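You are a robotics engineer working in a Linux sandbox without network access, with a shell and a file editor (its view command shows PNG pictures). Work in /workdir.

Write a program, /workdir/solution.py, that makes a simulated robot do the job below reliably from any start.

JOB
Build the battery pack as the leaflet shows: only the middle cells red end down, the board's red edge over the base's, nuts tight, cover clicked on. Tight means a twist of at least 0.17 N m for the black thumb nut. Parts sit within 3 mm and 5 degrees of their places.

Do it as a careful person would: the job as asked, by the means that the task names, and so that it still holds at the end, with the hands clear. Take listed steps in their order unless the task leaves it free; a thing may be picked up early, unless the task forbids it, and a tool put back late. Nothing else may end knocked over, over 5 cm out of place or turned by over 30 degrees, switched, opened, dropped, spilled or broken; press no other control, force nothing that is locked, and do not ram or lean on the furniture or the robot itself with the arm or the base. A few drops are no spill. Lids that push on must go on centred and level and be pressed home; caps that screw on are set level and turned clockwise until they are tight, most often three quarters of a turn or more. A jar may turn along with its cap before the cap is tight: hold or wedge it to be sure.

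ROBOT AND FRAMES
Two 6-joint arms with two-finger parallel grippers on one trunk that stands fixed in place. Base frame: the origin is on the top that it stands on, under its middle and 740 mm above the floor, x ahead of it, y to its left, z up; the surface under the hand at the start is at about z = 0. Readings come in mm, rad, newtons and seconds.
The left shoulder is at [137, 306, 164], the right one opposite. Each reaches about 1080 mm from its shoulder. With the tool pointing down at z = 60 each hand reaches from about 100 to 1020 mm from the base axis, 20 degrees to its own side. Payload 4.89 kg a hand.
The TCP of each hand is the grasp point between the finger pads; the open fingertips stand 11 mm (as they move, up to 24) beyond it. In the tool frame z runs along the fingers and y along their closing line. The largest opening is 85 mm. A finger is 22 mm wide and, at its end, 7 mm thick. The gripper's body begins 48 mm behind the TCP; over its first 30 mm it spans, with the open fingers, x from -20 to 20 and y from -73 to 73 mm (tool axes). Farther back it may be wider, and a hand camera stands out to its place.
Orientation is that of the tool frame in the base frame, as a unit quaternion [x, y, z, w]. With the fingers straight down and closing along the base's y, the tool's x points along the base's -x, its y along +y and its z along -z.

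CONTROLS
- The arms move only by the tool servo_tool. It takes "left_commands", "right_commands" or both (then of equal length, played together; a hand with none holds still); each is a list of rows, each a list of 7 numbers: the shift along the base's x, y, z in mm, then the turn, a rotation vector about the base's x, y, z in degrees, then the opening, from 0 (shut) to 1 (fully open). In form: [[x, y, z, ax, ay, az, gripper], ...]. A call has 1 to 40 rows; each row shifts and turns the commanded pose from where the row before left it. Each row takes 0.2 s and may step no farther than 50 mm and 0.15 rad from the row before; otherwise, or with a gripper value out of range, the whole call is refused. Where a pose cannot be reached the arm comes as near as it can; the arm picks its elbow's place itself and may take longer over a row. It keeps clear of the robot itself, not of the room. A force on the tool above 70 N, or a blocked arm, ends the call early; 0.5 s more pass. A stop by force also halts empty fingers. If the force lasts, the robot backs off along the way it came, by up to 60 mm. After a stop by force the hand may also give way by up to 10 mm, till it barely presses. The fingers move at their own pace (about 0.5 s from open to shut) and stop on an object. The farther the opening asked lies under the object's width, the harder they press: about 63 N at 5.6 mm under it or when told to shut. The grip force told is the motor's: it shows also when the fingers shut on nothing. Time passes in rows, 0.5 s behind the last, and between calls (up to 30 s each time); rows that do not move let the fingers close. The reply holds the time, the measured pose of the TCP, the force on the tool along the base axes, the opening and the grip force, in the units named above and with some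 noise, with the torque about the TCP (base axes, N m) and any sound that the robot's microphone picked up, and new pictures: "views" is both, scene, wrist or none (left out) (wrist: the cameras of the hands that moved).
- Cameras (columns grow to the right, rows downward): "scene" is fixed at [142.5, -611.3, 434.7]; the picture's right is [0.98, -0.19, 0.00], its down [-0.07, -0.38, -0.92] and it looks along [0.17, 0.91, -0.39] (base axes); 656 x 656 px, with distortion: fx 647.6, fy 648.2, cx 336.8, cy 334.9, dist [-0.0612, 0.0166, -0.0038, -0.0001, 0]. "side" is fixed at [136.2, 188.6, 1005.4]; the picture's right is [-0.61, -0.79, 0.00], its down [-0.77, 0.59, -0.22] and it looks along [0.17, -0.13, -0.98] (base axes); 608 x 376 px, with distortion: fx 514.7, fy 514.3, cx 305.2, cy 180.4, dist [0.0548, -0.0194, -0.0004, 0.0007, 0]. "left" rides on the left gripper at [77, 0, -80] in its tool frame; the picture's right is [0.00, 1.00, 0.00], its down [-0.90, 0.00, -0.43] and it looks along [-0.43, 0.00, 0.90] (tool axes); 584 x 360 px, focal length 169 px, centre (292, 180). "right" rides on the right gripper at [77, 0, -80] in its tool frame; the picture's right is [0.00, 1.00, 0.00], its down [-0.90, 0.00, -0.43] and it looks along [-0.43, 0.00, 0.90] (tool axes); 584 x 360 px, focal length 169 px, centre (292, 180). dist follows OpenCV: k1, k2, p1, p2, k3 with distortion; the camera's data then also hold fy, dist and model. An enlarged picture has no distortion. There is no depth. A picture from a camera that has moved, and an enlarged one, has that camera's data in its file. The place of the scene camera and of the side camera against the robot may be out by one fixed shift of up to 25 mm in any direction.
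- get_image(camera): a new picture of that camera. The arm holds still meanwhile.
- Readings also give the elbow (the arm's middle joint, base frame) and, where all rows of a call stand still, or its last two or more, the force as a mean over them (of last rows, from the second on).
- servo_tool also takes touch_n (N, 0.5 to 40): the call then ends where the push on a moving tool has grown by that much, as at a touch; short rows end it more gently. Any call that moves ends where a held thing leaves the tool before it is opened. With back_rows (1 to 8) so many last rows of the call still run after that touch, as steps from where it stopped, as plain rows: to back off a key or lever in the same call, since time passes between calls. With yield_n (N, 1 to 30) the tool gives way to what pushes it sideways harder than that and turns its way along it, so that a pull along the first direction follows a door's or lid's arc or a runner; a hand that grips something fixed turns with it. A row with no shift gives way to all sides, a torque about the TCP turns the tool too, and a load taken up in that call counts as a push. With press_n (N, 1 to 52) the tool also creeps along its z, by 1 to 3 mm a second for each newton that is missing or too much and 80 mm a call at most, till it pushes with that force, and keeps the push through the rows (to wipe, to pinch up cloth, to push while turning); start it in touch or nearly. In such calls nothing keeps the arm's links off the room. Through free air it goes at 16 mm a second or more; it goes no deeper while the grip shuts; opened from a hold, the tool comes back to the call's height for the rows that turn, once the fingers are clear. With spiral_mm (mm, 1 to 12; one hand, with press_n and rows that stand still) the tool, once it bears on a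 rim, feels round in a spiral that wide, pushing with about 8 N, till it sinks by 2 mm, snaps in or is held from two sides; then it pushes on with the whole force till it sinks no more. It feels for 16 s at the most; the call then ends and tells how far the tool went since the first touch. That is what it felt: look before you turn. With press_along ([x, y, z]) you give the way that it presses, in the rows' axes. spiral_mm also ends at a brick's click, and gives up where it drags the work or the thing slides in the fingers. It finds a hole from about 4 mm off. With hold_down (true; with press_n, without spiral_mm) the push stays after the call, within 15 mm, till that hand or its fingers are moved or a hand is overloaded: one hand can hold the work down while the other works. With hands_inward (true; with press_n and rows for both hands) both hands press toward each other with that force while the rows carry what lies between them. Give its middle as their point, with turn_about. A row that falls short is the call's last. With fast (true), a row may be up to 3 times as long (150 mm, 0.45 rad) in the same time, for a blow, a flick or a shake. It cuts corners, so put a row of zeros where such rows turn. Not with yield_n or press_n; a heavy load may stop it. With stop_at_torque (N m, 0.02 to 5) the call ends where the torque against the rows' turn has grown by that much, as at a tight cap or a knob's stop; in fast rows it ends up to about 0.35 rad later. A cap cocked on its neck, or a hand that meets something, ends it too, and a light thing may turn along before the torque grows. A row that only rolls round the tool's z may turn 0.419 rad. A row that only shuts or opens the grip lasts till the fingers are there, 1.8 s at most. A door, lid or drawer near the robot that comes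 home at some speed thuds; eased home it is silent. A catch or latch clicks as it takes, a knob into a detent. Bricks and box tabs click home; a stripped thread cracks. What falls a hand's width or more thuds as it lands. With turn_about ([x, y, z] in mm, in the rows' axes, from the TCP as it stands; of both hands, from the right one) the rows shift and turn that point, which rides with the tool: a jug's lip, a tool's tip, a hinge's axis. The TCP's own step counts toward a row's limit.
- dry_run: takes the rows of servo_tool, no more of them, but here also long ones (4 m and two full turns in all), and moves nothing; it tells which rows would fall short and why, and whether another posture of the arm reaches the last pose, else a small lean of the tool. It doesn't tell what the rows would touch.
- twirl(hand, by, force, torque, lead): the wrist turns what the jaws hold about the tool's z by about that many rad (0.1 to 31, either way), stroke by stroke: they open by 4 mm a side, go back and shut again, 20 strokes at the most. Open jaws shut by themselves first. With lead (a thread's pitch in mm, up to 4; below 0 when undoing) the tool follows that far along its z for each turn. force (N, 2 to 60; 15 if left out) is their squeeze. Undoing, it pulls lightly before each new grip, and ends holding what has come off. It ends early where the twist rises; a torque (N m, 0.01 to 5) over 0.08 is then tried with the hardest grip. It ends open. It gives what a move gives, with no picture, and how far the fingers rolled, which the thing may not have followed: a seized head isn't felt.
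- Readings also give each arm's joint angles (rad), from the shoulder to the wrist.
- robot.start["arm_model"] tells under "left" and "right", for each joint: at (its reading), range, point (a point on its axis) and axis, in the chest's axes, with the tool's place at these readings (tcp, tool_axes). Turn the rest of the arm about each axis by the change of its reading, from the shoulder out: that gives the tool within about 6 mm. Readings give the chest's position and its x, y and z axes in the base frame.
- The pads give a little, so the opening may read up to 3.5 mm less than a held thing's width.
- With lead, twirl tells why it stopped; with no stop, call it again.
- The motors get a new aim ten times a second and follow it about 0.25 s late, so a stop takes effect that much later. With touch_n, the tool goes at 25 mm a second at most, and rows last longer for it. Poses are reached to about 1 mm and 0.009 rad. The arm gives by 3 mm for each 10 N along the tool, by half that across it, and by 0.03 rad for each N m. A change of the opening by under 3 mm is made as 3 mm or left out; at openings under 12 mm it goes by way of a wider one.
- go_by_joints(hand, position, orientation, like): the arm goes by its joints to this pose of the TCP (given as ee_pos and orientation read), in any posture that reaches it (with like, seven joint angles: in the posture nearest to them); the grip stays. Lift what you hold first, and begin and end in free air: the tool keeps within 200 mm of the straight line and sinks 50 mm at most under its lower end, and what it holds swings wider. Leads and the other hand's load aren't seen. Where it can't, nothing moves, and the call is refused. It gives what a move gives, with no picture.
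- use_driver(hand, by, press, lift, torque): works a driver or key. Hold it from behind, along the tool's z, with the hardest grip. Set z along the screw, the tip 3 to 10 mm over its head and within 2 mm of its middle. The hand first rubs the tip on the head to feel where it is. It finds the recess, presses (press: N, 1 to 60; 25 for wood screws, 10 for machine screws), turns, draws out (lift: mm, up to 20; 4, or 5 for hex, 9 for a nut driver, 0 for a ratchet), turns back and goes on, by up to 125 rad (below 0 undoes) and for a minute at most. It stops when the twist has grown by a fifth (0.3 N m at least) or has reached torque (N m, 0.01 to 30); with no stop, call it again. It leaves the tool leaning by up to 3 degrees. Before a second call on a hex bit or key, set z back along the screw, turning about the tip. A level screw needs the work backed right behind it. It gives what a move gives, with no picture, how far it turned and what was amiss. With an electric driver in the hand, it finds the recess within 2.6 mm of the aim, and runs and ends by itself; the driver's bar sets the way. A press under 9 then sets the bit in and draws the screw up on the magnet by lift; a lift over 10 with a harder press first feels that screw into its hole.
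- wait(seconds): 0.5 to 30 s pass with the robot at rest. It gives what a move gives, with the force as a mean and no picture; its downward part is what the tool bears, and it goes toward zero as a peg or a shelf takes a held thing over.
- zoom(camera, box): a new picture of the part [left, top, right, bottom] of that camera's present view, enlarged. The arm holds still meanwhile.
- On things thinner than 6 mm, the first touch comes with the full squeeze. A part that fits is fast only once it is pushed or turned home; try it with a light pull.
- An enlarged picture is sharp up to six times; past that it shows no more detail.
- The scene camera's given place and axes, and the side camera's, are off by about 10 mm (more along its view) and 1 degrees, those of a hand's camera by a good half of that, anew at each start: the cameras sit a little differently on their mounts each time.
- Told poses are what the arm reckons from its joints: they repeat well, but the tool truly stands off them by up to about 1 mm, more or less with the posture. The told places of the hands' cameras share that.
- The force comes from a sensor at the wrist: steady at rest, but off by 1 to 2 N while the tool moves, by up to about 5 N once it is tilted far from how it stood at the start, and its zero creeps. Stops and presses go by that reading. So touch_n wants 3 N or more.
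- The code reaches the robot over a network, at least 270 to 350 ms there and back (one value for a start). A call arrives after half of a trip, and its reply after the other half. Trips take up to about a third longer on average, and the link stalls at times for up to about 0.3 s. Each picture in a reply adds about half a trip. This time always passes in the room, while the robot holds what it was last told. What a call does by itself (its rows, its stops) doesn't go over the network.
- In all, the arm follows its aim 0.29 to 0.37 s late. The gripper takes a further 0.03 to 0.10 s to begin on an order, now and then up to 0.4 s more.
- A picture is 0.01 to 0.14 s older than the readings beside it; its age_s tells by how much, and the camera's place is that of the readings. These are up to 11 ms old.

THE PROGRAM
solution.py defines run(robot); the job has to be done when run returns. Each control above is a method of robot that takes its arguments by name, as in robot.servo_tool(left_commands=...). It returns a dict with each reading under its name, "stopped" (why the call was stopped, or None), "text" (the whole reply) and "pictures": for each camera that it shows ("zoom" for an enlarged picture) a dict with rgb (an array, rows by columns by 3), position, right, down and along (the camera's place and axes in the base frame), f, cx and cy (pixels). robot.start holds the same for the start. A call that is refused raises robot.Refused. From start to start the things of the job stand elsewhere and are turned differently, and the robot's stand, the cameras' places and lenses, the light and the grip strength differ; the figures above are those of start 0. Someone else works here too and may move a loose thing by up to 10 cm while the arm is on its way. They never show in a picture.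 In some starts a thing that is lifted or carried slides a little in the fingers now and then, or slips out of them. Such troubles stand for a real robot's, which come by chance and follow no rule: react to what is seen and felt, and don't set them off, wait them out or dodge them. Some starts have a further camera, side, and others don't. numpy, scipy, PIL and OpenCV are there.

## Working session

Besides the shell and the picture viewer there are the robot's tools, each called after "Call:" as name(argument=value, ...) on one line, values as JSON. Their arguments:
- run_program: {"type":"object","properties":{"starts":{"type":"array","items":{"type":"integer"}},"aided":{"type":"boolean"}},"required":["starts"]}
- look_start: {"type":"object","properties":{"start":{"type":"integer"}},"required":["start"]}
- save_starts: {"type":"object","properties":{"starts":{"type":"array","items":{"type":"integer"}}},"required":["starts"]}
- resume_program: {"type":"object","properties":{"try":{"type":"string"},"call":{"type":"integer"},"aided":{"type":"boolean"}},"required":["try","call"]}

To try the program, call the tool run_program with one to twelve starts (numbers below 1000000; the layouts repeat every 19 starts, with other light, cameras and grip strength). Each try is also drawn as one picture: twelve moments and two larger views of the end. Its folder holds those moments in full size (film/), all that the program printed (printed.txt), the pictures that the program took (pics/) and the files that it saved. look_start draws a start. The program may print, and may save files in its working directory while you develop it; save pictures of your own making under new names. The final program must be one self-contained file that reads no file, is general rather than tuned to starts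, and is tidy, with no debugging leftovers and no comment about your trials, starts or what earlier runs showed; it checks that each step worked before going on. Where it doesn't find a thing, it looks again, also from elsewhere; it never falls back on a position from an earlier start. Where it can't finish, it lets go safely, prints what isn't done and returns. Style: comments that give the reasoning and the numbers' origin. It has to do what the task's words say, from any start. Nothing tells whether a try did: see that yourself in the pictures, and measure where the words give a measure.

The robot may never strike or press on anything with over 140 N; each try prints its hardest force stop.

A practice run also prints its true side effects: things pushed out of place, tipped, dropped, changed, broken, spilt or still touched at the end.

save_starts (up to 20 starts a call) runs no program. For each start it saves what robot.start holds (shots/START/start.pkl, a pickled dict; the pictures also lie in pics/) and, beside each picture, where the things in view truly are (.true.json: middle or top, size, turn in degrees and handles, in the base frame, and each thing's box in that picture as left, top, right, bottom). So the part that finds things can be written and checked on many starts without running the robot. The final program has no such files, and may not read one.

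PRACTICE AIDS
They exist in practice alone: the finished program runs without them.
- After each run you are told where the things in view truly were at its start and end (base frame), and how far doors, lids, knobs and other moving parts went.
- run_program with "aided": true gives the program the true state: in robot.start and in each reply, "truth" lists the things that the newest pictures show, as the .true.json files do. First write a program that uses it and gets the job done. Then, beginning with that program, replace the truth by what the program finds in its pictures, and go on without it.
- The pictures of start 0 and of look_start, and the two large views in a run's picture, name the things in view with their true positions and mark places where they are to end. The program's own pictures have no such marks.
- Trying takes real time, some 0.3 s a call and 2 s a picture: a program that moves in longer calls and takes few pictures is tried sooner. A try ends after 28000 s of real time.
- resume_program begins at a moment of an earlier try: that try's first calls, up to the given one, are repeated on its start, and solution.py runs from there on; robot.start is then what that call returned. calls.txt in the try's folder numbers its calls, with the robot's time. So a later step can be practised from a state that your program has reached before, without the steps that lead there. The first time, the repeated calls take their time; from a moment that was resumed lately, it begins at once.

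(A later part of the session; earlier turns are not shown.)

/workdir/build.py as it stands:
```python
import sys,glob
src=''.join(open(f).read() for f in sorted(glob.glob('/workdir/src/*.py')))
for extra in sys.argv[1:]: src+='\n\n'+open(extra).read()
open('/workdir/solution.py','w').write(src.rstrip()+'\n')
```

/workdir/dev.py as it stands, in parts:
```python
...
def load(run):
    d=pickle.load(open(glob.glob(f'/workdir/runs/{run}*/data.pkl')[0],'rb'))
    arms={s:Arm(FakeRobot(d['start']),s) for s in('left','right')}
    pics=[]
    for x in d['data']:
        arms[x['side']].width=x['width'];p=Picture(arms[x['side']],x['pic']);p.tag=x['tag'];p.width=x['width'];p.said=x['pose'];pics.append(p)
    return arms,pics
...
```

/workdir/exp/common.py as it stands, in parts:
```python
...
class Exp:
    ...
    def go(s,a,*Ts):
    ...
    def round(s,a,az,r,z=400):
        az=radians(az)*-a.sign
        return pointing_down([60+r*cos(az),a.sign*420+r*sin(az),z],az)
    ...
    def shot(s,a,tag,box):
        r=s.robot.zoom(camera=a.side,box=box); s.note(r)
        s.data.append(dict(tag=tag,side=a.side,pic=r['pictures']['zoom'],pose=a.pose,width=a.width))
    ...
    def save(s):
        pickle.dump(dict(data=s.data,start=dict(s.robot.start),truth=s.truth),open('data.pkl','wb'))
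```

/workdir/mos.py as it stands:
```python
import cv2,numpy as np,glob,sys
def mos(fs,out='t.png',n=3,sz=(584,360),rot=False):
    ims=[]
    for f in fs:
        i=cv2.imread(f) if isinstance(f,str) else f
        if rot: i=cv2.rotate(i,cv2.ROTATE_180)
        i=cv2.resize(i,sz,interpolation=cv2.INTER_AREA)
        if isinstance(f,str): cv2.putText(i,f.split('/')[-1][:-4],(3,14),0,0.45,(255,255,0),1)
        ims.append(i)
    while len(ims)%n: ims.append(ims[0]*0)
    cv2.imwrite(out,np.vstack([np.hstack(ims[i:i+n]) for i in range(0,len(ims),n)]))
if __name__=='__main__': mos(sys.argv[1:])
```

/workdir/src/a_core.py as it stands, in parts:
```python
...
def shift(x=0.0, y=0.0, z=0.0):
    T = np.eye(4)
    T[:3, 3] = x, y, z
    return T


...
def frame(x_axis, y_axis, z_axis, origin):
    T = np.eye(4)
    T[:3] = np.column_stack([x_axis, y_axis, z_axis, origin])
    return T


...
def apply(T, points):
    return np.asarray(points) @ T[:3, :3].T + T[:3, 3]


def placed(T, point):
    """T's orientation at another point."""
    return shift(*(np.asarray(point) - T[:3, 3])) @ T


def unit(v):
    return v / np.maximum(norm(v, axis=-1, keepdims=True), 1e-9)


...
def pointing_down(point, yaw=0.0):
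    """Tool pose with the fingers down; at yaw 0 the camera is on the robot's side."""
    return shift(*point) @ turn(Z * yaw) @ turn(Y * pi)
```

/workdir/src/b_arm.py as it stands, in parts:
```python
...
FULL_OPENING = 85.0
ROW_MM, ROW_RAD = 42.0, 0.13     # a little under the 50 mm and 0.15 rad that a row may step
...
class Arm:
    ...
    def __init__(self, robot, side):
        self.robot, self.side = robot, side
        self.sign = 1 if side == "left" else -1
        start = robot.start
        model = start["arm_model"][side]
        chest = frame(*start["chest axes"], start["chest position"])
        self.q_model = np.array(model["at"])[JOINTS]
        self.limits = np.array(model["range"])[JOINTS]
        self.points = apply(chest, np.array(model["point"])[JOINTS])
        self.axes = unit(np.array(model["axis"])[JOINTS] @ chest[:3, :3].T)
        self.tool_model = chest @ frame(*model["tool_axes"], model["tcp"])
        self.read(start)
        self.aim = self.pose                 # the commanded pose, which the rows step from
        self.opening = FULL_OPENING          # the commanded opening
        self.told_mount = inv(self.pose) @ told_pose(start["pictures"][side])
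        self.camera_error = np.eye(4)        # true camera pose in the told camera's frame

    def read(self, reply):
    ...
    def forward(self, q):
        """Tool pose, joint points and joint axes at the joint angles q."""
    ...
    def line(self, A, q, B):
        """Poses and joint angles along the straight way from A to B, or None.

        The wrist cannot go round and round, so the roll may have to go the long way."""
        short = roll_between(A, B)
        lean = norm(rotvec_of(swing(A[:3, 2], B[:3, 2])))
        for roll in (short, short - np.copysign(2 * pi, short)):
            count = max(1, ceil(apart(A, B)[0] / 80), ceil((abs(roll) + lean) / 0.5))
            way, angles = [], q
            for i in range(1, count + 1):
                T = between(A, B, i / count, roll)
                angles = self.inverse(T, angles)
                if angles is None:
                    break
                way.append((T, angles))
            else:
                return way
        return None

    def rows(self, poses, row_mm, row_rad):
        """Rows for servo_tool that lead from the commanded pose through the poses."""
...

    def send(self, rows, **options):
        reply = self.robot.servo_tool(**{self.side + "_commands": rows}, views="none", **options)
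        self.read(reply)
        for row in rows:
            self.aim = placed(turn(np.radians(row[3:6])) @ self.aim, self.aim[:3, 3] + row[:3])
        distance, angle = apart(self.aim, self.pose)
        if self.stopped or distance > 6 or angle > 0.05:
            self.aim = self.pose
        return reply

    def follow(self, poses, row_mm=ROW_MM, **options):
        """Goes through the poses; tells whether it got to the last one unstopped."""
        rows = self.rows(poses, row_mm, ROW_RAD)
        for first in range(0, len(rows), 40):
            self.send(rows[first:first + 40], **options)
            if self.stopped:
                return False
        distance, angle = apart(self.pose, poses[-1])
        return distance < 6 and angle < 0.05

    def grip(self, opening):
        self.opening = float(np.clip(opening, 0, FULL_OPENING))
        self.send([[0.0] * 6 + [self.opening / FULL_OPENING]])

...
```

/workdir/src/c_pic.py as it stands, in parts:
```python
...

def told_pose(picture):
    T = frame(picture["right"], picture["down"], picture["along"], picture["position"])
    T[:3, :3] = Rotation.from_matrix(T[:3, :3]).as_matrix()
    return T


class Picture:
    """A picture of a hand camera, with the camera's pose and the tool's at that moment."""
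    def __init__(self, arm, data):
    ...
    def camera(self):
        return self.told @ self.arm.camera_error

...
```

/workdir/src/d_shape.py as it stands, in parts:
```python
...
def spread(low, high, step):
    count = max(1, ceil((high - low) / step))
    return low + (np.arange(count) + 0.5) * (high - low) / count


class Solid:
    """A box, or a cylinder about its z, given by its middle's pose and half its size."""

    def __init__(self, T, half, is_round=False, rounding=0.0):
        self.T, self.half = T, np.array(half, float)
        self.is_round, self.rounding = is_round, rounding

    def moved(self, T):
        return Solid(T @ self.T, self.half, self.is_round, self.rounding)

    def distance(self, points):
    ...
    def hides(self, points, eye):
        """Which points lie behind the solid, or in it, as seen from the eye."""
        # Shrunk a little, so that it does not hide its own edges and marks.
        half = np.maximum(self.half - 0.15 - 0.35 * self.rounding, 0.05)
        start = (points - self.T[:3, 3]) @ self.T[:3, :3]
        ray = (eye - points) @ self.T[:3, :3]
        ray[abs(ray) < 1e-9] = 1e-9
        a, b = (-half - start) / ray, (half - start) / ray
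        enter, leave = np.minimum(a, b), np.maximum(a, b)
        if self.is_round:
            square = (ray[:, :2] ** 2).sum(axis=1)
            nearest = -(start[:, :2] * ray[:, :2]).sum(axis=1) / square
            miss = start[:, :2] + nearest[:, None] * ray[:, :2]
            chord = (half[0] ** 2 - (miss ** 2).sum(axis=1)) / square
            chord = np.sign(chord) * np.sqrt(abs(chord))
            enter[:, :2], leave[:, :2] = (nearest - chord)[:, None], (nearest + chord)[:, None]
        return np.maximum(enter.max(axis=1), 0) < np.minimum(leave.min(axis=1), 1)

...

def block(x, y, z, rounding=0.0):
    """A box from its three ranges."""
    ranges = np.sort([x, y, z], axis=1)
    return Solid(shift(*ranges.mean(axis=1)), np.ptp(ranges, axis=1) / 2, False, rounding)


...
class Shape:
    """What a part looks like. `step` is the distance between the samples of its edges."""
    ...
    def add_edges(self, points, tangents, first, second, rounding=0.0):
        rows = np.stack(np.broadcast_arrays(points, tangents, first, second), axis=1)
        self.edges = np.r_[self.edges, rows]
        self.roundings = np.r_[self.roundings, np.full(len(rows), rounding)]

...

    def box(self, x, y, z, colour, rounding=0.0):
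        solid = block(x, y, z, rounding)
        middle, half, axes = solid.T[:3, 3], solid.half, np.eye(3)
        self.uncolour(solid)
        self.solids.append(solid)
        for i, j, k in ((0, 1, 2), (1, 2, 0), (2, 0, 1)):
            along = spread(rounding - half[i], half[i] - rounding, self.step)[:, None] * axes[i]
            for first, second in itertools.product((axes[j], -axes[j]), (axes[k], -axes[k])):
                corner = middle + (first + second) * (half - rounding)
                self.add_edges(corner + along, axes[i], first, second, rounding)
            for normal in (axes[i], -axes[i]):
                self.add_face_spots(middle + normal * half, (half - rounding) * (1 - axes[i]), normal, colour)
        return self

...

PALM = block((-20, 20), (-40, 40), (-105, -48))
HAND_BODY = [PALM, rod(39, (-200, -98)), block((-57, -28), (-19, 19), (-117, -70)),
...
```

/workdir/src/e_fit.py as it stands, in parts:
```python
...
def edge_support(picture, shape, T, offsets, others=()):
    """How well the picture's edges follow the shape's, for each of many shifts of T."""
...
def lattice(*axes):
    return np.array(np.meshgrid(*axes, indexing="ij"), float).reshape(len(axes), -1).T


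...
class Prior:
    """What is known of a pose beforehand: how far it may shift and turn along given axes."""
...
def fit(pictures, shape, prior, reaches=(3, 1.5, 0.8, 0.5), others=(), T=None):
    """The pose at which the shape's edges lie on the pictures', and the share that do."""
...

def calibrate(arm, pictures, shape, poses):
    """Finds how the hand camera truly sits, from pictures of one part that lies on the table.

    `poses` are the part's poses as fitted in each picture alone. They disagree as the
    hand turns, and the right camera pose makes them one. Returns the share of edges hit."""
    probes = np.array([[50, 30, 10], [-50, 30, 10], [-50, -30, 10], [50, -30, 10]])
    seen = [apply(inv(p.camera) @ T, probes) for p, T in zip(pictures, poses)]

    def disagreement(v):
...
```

View /workdir/t.png

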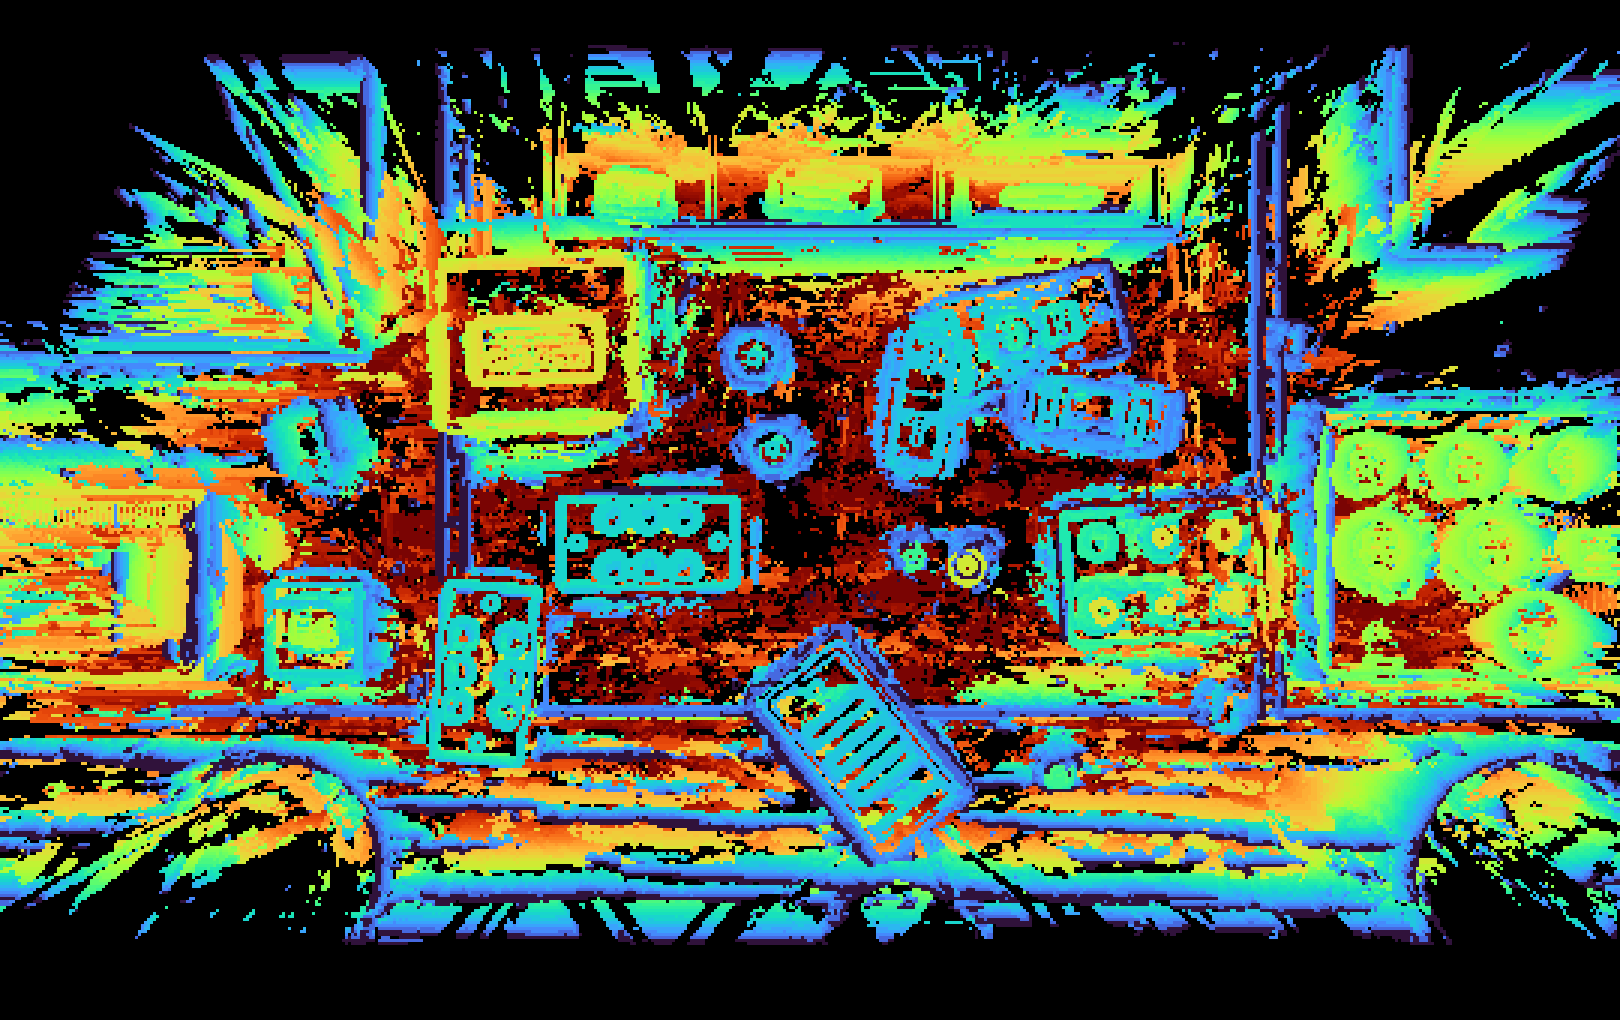

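View /workdir/t2.png

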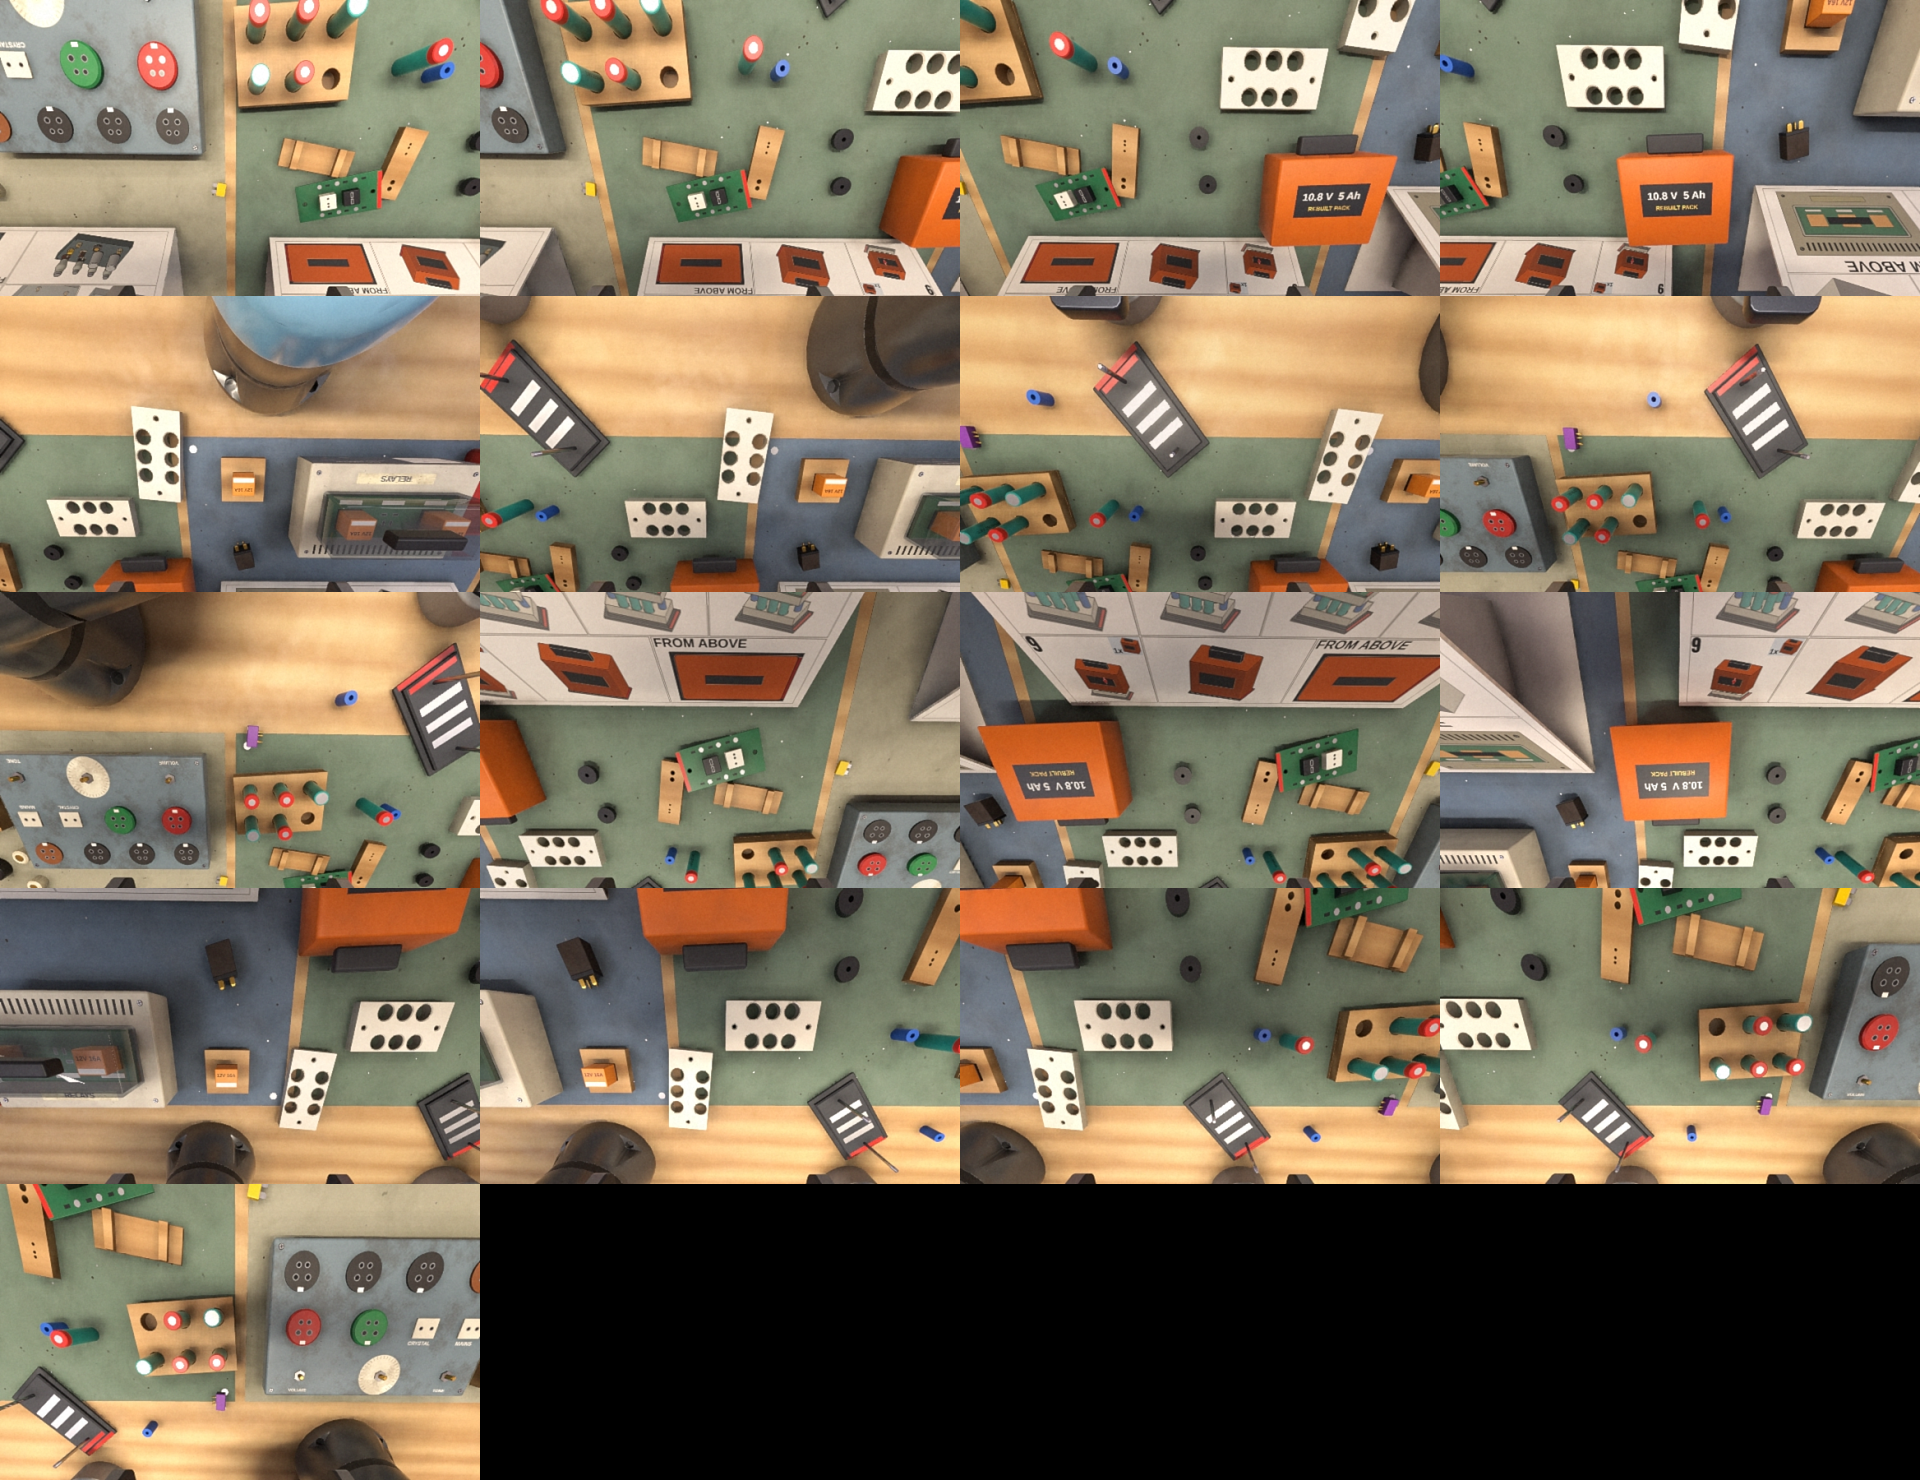

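```bash
cd /workdir && cat > t2.py <<'E'
from dev import *
import time
cal=pickle.load(open('cal009.pkl','rb'))
def relief(P):
    s=2.;xs=np.arange(-40,640,s);ys=np.arange(-480,600,s);shape=len(xs),len(ys)
    L=[np.log(cv2.GaussianBlur(p.rgb.astype(np.float32),(0,0),.8)+25) for p in P]
    zs=np.r_[np.arange(0,60,3.),np.arange(60,200,4.)]
    best=[np.zeros(p.rgb.shape[:2],np.float32) for p in P];height=[np.zeros(p.rgb.shape[:2]) for p in P]
    def homography(p,z):
        K=np.array([[p.f,0,p.centre[0]],[0,p.f,p.centre[1]],[0,0,1]])
        return K@inv(p.camera)[:3]@np.array([[0,s,xs[0]],[s,0,ys[0]],[0,0,z],[0,0,1]])
    for z in zs:
        tot=np.zeros((*shape,6),np.float32);cnt=np.zeros(shape,np.float32)
        for p,l in zip(P,L):
            w=cv2.warpPerspective(l,homography(p,z),shape[::-1],flags=cv2.INTER_LINEAR|cv2.WARP_INVERSE_MAP,borderValue=(np.nan,)*3)
            ok=np.isfinite(w[...,0]);r,c=np.flatnonzero(ok.any(1)),np.flatnonzero(ok.any(0))
            if len(r)<3 or len(c)<3: continue
            roi=np.s_[r[0]:r[-1],c[0]:c[-1]];w=w[roi]
            g=np.dstack([cv2.Sobel(w,-1,1,0,scale=1/8),cv2.Sobel(w,-1,0,1,scale=1/8)])
            m=np.sqrt(np.einsum('ijk,ijk->ij',g,g)+.06**2);ok=np.isfinite(m)
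            tot[roi]+=np.nan_to_num(g/m[...,None]);cnt[roi]+=ok
        S=np.sqrt(np.einsum('ijk,ijk->ij',tot,tot))/(cnt+2)*(1-z/2000)
        for p,b,h in zip(P,best,height):
            w=cv2.warpPerspective(S.astype(np.float32),homography(p,z),b.shape[::-1]);better=w>b;b[better]=w[better];h[better]=z
    votes=np.zeros((len(zs),*shape),np.uint8)
    for p,b,h in zip(P,best,height):
        edge=cv2.Canny(cv2.GaussianBlur(p.rgb,(0,0),1),25,50,L2gradient=True)>0
        v,u=np.nonzero(edge&(b>.45));d=np.c_[(np.c_[u,v]-p.centre)/p.f,np.ones(len(u))]@p.camera[:3,:3].T;z=h[v,u]
        pts=p.camera[:3,3]+d*((z-p.camera[2,3])/d[:,2])[:,None]
        i=np.clip(np.round((pts[:,:2]-[xs[0],ys[0]])/s).astype(int),0,np.array(shape)-1)
        one=np.zeros_like(votes);one[np.searchsorted(zs,z),i[:,0],i[:,1]]=1
        votes+=ndimage.maximum_filter(one,(3,2,2))
    return zs,votes
ims=[]
for n in(7,0):
    arms,pics=load(f'009_start{n}')
    for a in arms.values(): a.camera_error=cal[n,a.side][1]
    t=time.time();zs,votes=relief([p for p in pics if p.tag=='survey']);print(time.time()-t)
    for k in(3,4):
        top=((votes>=k)*(zs[:,None,None]+.1)).max(0)
        ims.append((cv2.applyColorMap(np.uint8(np.clip(np.sqrt(top/200)*255,0,255)),cv2.COLORMAP_TURBO)*(top>0)[...,None])[::-1,::-1].copy())
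cv2.imwrite('t.png',cv2.resize(np.vstack([np.hstack(ims[:2]),np.hstack(ims[2:])]),None,fx=1.8,fy=1.8,interpolation=0))
E
time python t2.py 7
```

```text
6.437703847885132
6.570815086364746
real	0m13.827s
user	0m16.767s
sys	0m1.371s
```

View /workdir/t.png

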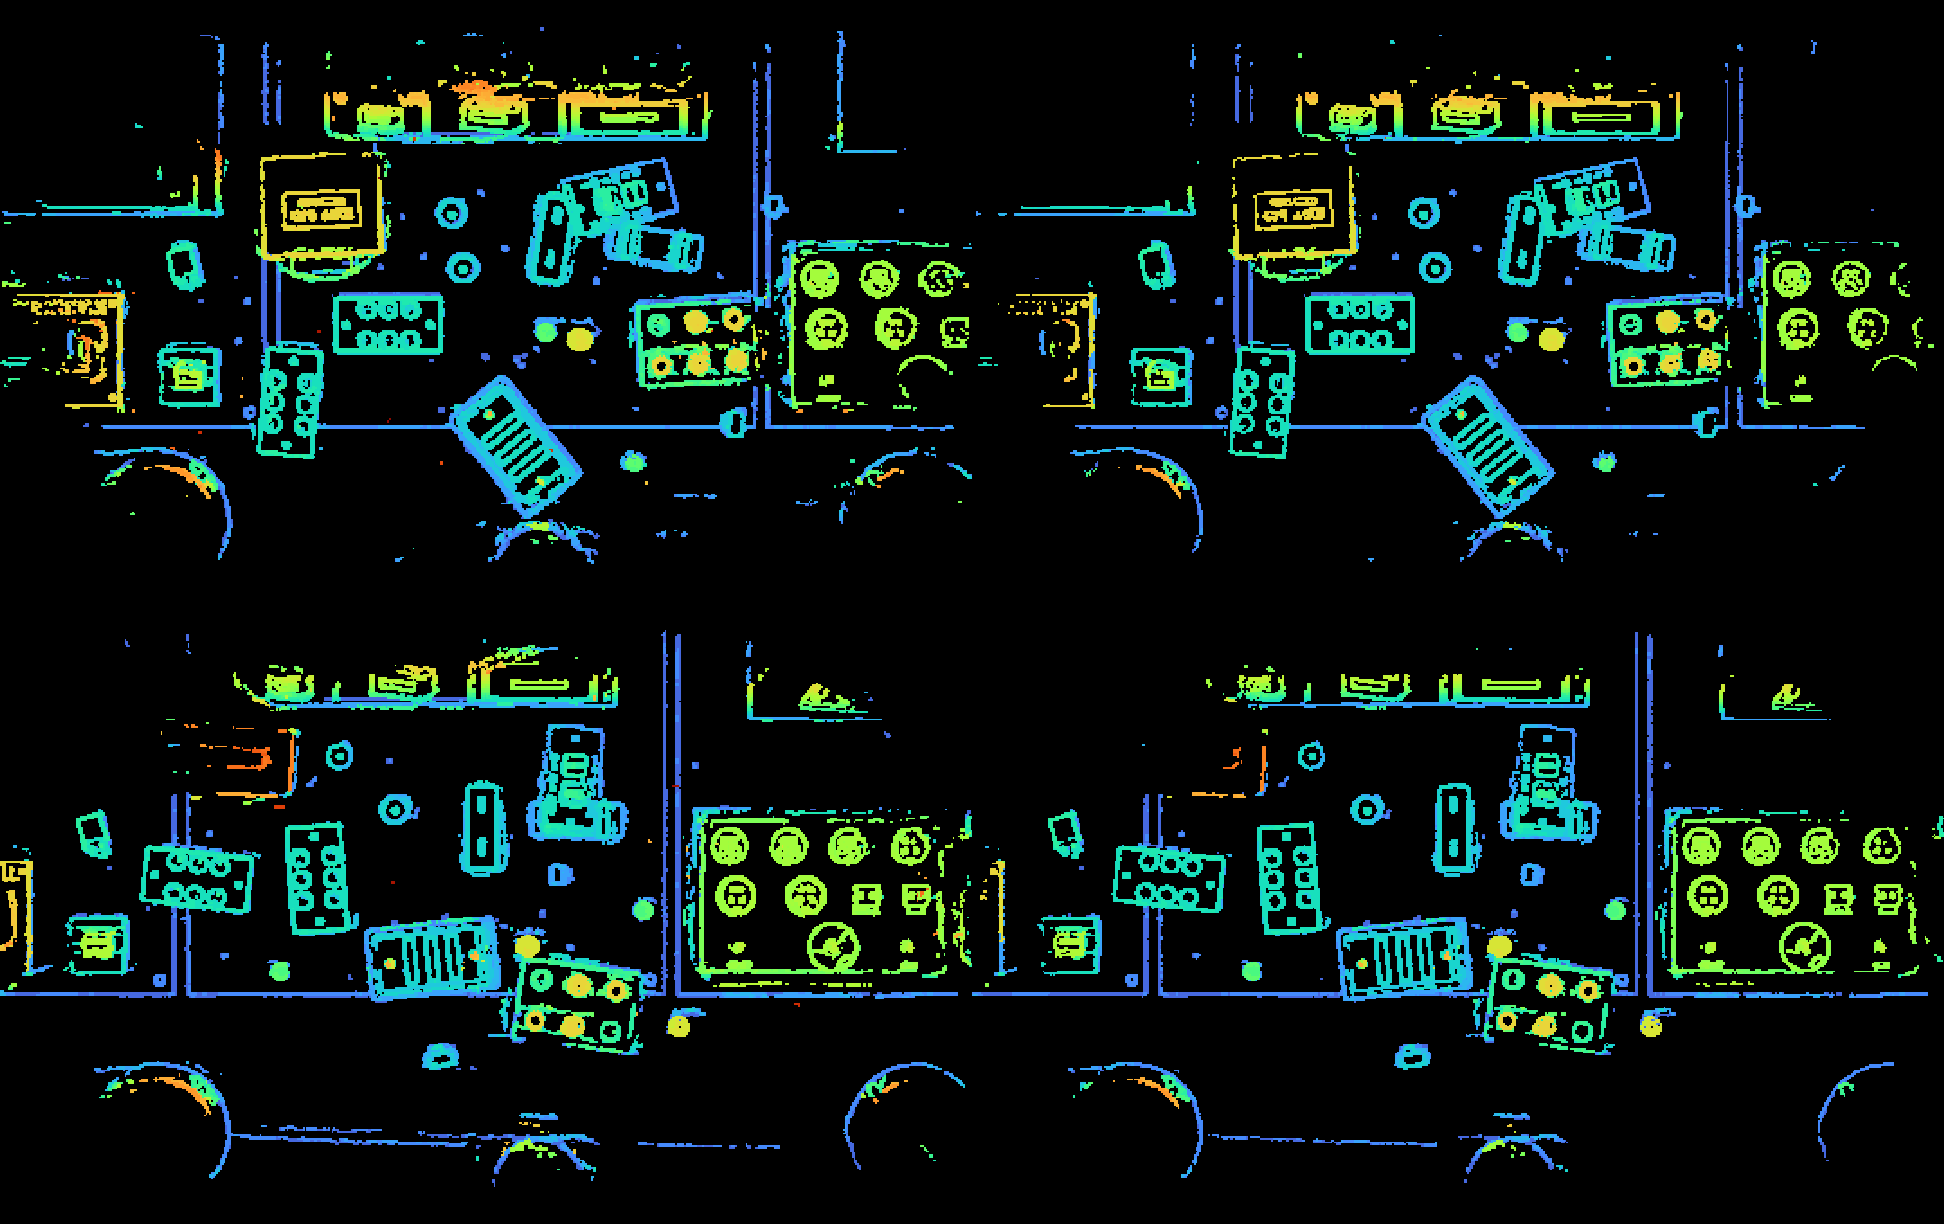

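```bash
cd /workdir && cp t2.py relief_proto.py
python - <<'E'
s=open('src/d_shape.py').read()
s=s.replace('''    def __init__(self, T, half, is_round=False, rounding=0.0):
        self.T, self.half = T, np.array(half, float)
        self.is_round, self.rounding = is_round, rounding

    def moved(self, T):
        return Solid(T @ self.T, self.half, self.is_round, self.rounding)
''','''    def __init__(self, T, half, is_round=False, slack=0.15):
        self.T, self.half, self.is_round = T, np.array(half, float), is_round
        self.slack = slack      # edges and marks that lie this deep in it still show

    def moved(self, T):
        return Solid(T @ self.T, self.half, self.is_round, self.slack)
''')
s=s.replace('''        # Shrunk a little, so that it does not hide its own edges and marks.
        half = np.maximum(self.half - 0.15 - 0.35 * self.rounding, 0.05)
''','''        half = np.maximum(self.half - self.slack, 0.05)
''')
s=s.replace('''def block(x, y, z, rounding=0.0):
    """A box from its three ranges."""
    ranges = np.sort([x, y, z], axis=1)
    return Solid(shift(*ranges.mean(axis=1)), np.ptp(ranges, axis=1) / 2, False, rounding)
''','''def block(x, y, z, slack=0.15):
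    """A box from its three ranges."""
    ranges = np.sort([x, y, z], axis=1)
    return Solid(shift(*ranges.mean(axis=1)), np.ptp(ranges, axis=1) / 2, False, slack)
''')
s=s.replace('''    def box(self, x, y, z, colour, rounding=0.0):
        solid = block(x, y, z, rounding)''','''    def line(self, a, b, facing):
        a, b = np.array([a, b], float)
        self.add_edges(a + spread(0, 1, self.step / norm(b - a))[:, None] * (b - a), unit(b - a), facing, facing)

    def box(self, x, y, z, colour, rounding=0.0, slack=0.15):
        solid = block(x, y, z, slack + 0.35 * rounding)''')
s=s.replace('''PALM = block(''','''def open_pads():
    """The edges of the fully open pads that the hand's own camera sees, in the tool frame:
    22 mm wide, 37.4 long and 6.7 thick, of which 1.6 are rubber, with corners rounded by 5."""
    shape, facing = Shape(1), unit(X - Z)
    for s in (-1, 1):
        for x, y in ((10.9, 44.07), (10.9, 49.2), (-10.9, 42.5)):
            shape.line((x, s * y, -25.4), (x, s * y, 6), facing)
        shape.line((-6, s * 42.5, 11), (6, s * 42.5, 11), facing)
        shape.line((-10, s * 42.5, -26.4), (10, s * 42.5, -26.4), facing)
        shape.line((10.9, s * 44, -26.4), (10.9, s * 48.5, -26.4), facing)
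    return shape


PALM = block(''')
open('src/d_shape.py','w').write(s)
s=open('src/e_fit.py').read()
a=s.index('def calibrate(')
open('exp/multical.py','w').write(s[a:])
s=s[:a]+'''def zoom_on(arm, points, margin=6):
    """An enlarged picture in which the points (base frame) fill the frame."""
    camera = arm.pose @ arm.told_mount @ arm.camera_error
    local = apply(inv(camera), points)
    pixels = arm.focal * local[:, :2] / np.maximum(local[:, 2:], 1) + PICTURE_SIZE / 2
    low, high = (np.clip(p, 0, PICTURE_SIZE) for p in (pixels.min(axis=0) - margin, pixels.max(axis=0) + margin))
    # Past six times the picture shows no more detail.
    size = np.ceil(PICTURE_SIZE * np.clip(((high - low) / PICTURE_SIZE).max(), 1 / 6, 1))
    corner = np.clip(np.round((low + high - size) / 2), 0, PICTURE_SIZE - size)
    return zoom(arm, [*corner, *(corner + size)])


def zoom(arm, box):
    reply = arm.robot.zoom(camera=arm.side, box=[int(v) for v in box])
    return Picture(arm, reply["pictures"]["zoom"])


def calibrate(arm):
    """Finds how the camera truly sits on the hand, from where it sees the open pads.

    Its told place is off by some 6 mm and 0.6 degrees along each axis, far more than the
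    parts' play. Returns the share of the pads' edges that were met."""
    pads, steps = open_pads(), np.arange(-24, 24.1, 1.5)
    arm.camera_error = np.eye(4)
    wide = zoom(arm, [0, 0, *PICTURE_SIZE])
    wide.fingers = []
    offsets = lattice(steps, steps, steps)
    support = np.concatenate([edge_support(wide, pads, wide.tool, some) for some in np.array_split(offsets, 4)])
    T = shift(*offsets[support.argmax()]) @ wide.tool
    prior = Prior(wide.tool, [6] * 3, [0.6] * 3)
    T, _ = fit([wide], pads, prior, (1.5, 1), T=T)
    points = pads.edges[:, 0]
    close = [zoom_on(arm, apply(T, points[s * points[:, 1] > 0])) for s in (-1, 1)]
    for picture in close:
        picture.fingers, picture.told = [], wide.told      # the camera rides with the pads
    T, share = fit(close, pads, prior, (1, 0.5, 0.3, 0.3), T=T)
    arm.camera_error = inv(wide.told) @ wide.tool @ inv(T) @ wide.told
    return share


'''
open('src/e_fit.py','w').write(s)
s=open('src/c_pic.py').read()
s=s.replace('def told_pose(','PICTURE_SIZE = np.array([584, 360])\n\n\ndef told_pose(')
open('src/c_pic.py','w').write(s)
s=open('src/b_arm.py').read()
s=s.replace('''        self.camera_error = np.eye(4)''','''        self.focal = start["pictures"][side]["f"]
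        self.camera_error = np.eye(4)''')
s=s.replace('''        rows = self.rows(poses, row_mm, ROW_RAD)
        for first''','''        rows = self.rows(poses, row_mm, ROW_RAD)
        if not options:
            rows += [self.still_row()] * 2      # the arm lags by a third of a second
        for first''')
s=s.replace('''        self.send([[0.0] * 6 + [self.opening / FULL_OPENING]])''','''        self.send([self.still_row()])''')
s=s.replace('''    def send(self, rows''','''    def still_row(self):
        return [0.0] * 6 + [self.opening / FULL_OPENING]

    def send(self, rows''')
open('src/b_arm.py','w').write(s)
E
cat > exp/collect.py <<'E'
def run(robot):
    e=Exp(robot);L,R=e.arms['left'],e.arms['right'];cal={}
    def park(a):
        for q6 in(a.q[5],0):
            q=np.radians([50*-a.sign,0,25,25,90,0]);q[5]=np.clip(q6,-2.8,2.8);q[4]=radians(90)
            T=a.forward(q)[0]
            if e.go(a,placed(a.aim,[*a.aim[:2,3],max(330,a.aim[2,3])]),placed(a.aim,[330,a.sign*200,420]),T): return print('parked',T[:3,3].round(),T[:3,2].round(2),a.q)
    for a in(L,R): print(a.side,calibrate(a),a.camera_error[:3,3]);cal[a.side]=a.camera_error
    def survey(a,loop):
        e.go(a,placed(a.aim,[330,a.sign*200,420]))
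        for yaw,pts in((0,loop),(pi,loop[::-1])):
            for x,y in pts:
                if e.go(a,pointing_down([x,y,270],yaw)): e.shot(a,'survey',[110,0,475,225])
    park(R)
    survey(L,[(450,460),(450,330),(450,190),(320,210),(320,380)])
    park(L)
    survey(R,[(450,50),(450,-100),(450,-250),(450,-380),(310,-290),(310,-130),(310,40),(170,240),(170,90),(170,-50),(170,-200)])
    e.save();pickle.dump(cal,open('cal.pkl','wb'))
E
python build.py exp/common.py exp/collect.py
```

```text
(no output)
```

Call:
run_program(starts=[5,14], aided=true)

```text
start 5: the program ran to its end; ended at 156 s after 96 calls; force stops 0; side effects: none; picture: runs/010_start5/film.png
truly, at the start (base frame, mm): battery pack base middle [173.0, 218.0, 44.0], turned 46.0 degrees; cell holder middle [233.0, 414.0, 9.0], turned 65.0 degrees; cell holder middle [363.0, 395.0, 9.0], turned -90.0 degrees; teal cell middle [270.0, 50.0, 38.0], turned 90.0 degrees; teal cell middle [270.0, 92.0, 38.0], turned 160.0 degrees; teal cell middle [188.0, 36.0, 32.0], turned 144.0 degrees; teal cell middle [316.0, 92.0, 38.0], turned -60.0 degrees; teal cell middle [316.0, 8.0, 38.0], turned 10.0 degrees; teal cell middle [316.0, 50.0, 38.0], turned 80.0 degrees; blue spacer middle [308.0, 378.0, 15.0], turned 87.0 degrees; blue spacer middle [363.0, -48.0, 15.0], turned 160.0 degrees; green contact board middle [406.0, 67.0, 21.0], turned -78.0 degrees; black thumb nut middle [307.0, 154.0, 8.0], turned -77.0 degrees; black thumb nut middle [368.0, 243.0, 8.0], turned 67.0 degrees; yellow blade fuse middle [492.0, 133.0, 3.0], turned 17.0 degrees; purple balance module middle [132.0, 89.0, 7.0], turned 80.0 degrees
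truly, at the end (base frame, mm): battery pack base middle [173.0, 218.0, 44.0], turned 46.0 degrees; cell holder middle [233.0, 414.0, 9.0], turned 65.0 degrees; cell holder middle [363.0, 395.0, 9.0], turned -90.0 degrees; teal cell middle [270.0, 50.0, 38.0], turned 90.0 degrees; teal cell middle [270.0, 92.0, 38.0], turned 160.0 degrees; teal cell middle [188.0, 36.0, 32.0], turned 144.0 degrees; teal cell middle [316.0, 92.0, 38.0], turned -60.0 degrees; teal cell middle [316.0, 8.0, 38.0], turned 10.0 degrees; teal cell middle [316.0, 50.0, 38.0], turned 80.0 degrees; blue spacer middle [308.0, 378.0, 15.0], turned 87.0 degrees; blue spacer middle [363.0, -48.0, 15.0], turned 160.0 degrees; green contact board middle [406.0, 67.0, 21.0], turned -78.0 degrees; black thumb nut middle [307.0, 154.0, 8.0], turned -77.0 degrees; black thumb nut middle [368.0, 243.0, 8.0], turned 67.0 degrees; yellow blade fuse middle [492.0, 133.0, 3.0], turned 17.0 degrees; purple balance module middle [132.0, 89.0, 7.0], turned 80.0 degrees
left 0.9849624060150376 [-4.83994711  7.74813255  2.29987487]
right 0.8571428571428571 [-0.39336331 -0.14682033 -3.68285581]
parked [ 128. -131.  702.] [-0. -0. -1.] [ 0.871 -0.01   0.452  0.447  1.573  0.75 ]
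no ik left [450. 330. 270.]
no ik left [334. 537. 702.]
parked [334. 537. 702.] [-0.  0. -1.] [-0.869 -0.019  0.476  0.463  1.573  0.01 ]
cannot right [170. 240. 270.]
cannot right [170. 240. 270.]
no ik right [ 310. -290.  270.]
no ik right [ 450. -250.  270.]
no ik right [ 450. -100.  270.]
no ik right [450.  50. 270.]

start 14: the program ran to its end; ended at 164 s after 96 calls; force stops 0; side effects: none; picture: runs/010_start14/film.png
truly, at the start (base frame, mm): battery pack base middle [246.0, -31.0, 44.0], turned -178.0 degrees; cell holder middle [143.0, 89.0, 9.0], turned -53.0 degrees; cell holder middle [290.0, 121.0, 9.0], turned -138.0 degrees; teal cell middle [266.0, -209.0, 38.0], turned 102.0 degrees; teal cell middle [258.0, -168.0, 38.0], turned 172.0 degrees; teal cell middle [133.0, -185.0, 32.0], turned 91.0 degrees; teal cell middle [303.0, -158.0, 38.0], turned -48.0 degrees; teal cell middle [320.0, -240.0, 38.0], turned 22.0 degrees; teal cell middle [312.0, -199.0, 38.0], turned 92.0 degrees; blue spacer middle [178.0, -190.0, 15.0], turned 104.0 degrees; blue spacer middle [348.0, -10.0, 15.0], turned 38.0 degrees; green contact board middle [405.0, -231.0, 21.0], turned -80.0 degrees; black thumb nut middle [404.0, 292.0, 8.0], turned -169.0 degrees; black thumb nut middle [390.0, 137.0, 8.0], turned -119.0 degrees; yellow blade fuse middle [484.0, -170.0, 3.0], turned -73.0 degrees; purple balance module middle [151.0, -311.0, 7.0], turned -163.0 degrees
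truly, at the end (base frame, mm): battery pack base middle [246.0, -31.0, 44.0], turned -178.0 degrees; cell holder middle [143.0, 89.0, 9.0], turned -53.0 degrees; cell holder middle [290.0, 121.0, 9.0], turned -138.0 degrees; teal cell middle [266.0, -209.0, 38.0], turned 102.0 degrees; teal cell middle [258.0, -168.0, 38.0], turned 172.0 degrees; teal cell middle [133.0, -185.0, 32.0], turned 91.0 degrees; teal cell middle [303.0, -158.0, 38.0], turned -48.0 degrees; teal cell middle [320.0, -240.0, 38.0], turned 22.0 degrees; teal cell middle [312.0, -199.0, 38.0], turned 92.0 degrees; blue spacer middle [178.0, -190.0, 15.0], turned 104.0 degrees; blue spacer middle [348.0, -10.0, 15.0], turned 38.0 degrees; green contact board middle [405.0, -231.0, 21.0], turned -80.0 degrees; black thumb nut middle [404.0, 292.0, 8.0], turned -169.0 degrees; black thumb nut middle [390.0, 137.0, 8.0], turned -119.0 degrees; yellow blade fuse middle [484.0, -170.0, 3.0], turned -73.0 degrees; purple balance module middle [151.0, -311.0, 7.0], turned -163.0 degrees
left 0.8609022556390977 [-0.7637066  -2.82006348 12.07233782]
right 0.7669172932330827 [-3.36153744  4.09310731 -6.97127817]
parked [ 128. -130.  702.] [-0. -0. -1.] [ 0.869 -0.009  0.449  0.44   1.567 -0.433]
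no ik left [450. 330. 270.]
no ik left [333. 537. 702.]
parked [333. 537. 702.] [ 0.  0. -1.] [-0.871 -0.019  0.475  0.457  1.567  0.005]
cannot right [170. 240. 270.]
cannot right [170. 240. 270.]
no ik right [ 310. -290.  270.]
no ik right [ 450. -250.  270.]
no ik right [ 450. -100.  270.]
no ik right [450.  50. 270.]
```

```bash
cd /workdir && python - <<'E'
s=open('src/b_arm.py').read()
s=s.replace("for roll in (short, short - np.copysign(2 * pi, short)):","for roll in sorted((short, short - 2 * pi, short + 2 * pi), key=abs):")
open('src/b_arm.py','w').write(s)
s=open('exp/collect.py').read()
s=s.replace("50*-a.sign","50").replace("(pi,loop[::-1])","(radians(150)*-a.sign,loop[::-1])")
open('exp/collect.py','w').write(s)
E
ls runs/010_start14/pics | head -12; python - <<'E'
import sys;sys.path.insert(0,'/workdir')
from mos import mos
import glob
mos([f for n in(5,14) for f in sorted(glob.glob(f'/workdir/runs/010_start{n}/pics/*zoom*.png'))[:6]],'/workdir/t.png',n=3)
E
```

```text
000_left.json
000_left.png
000_right.json
000_right.png
000_scene.json
000_scene.png
000_side.json
000_side.png
001_zoom.json
001_zoom.png
002_zoom.json
002_zoom.png
```

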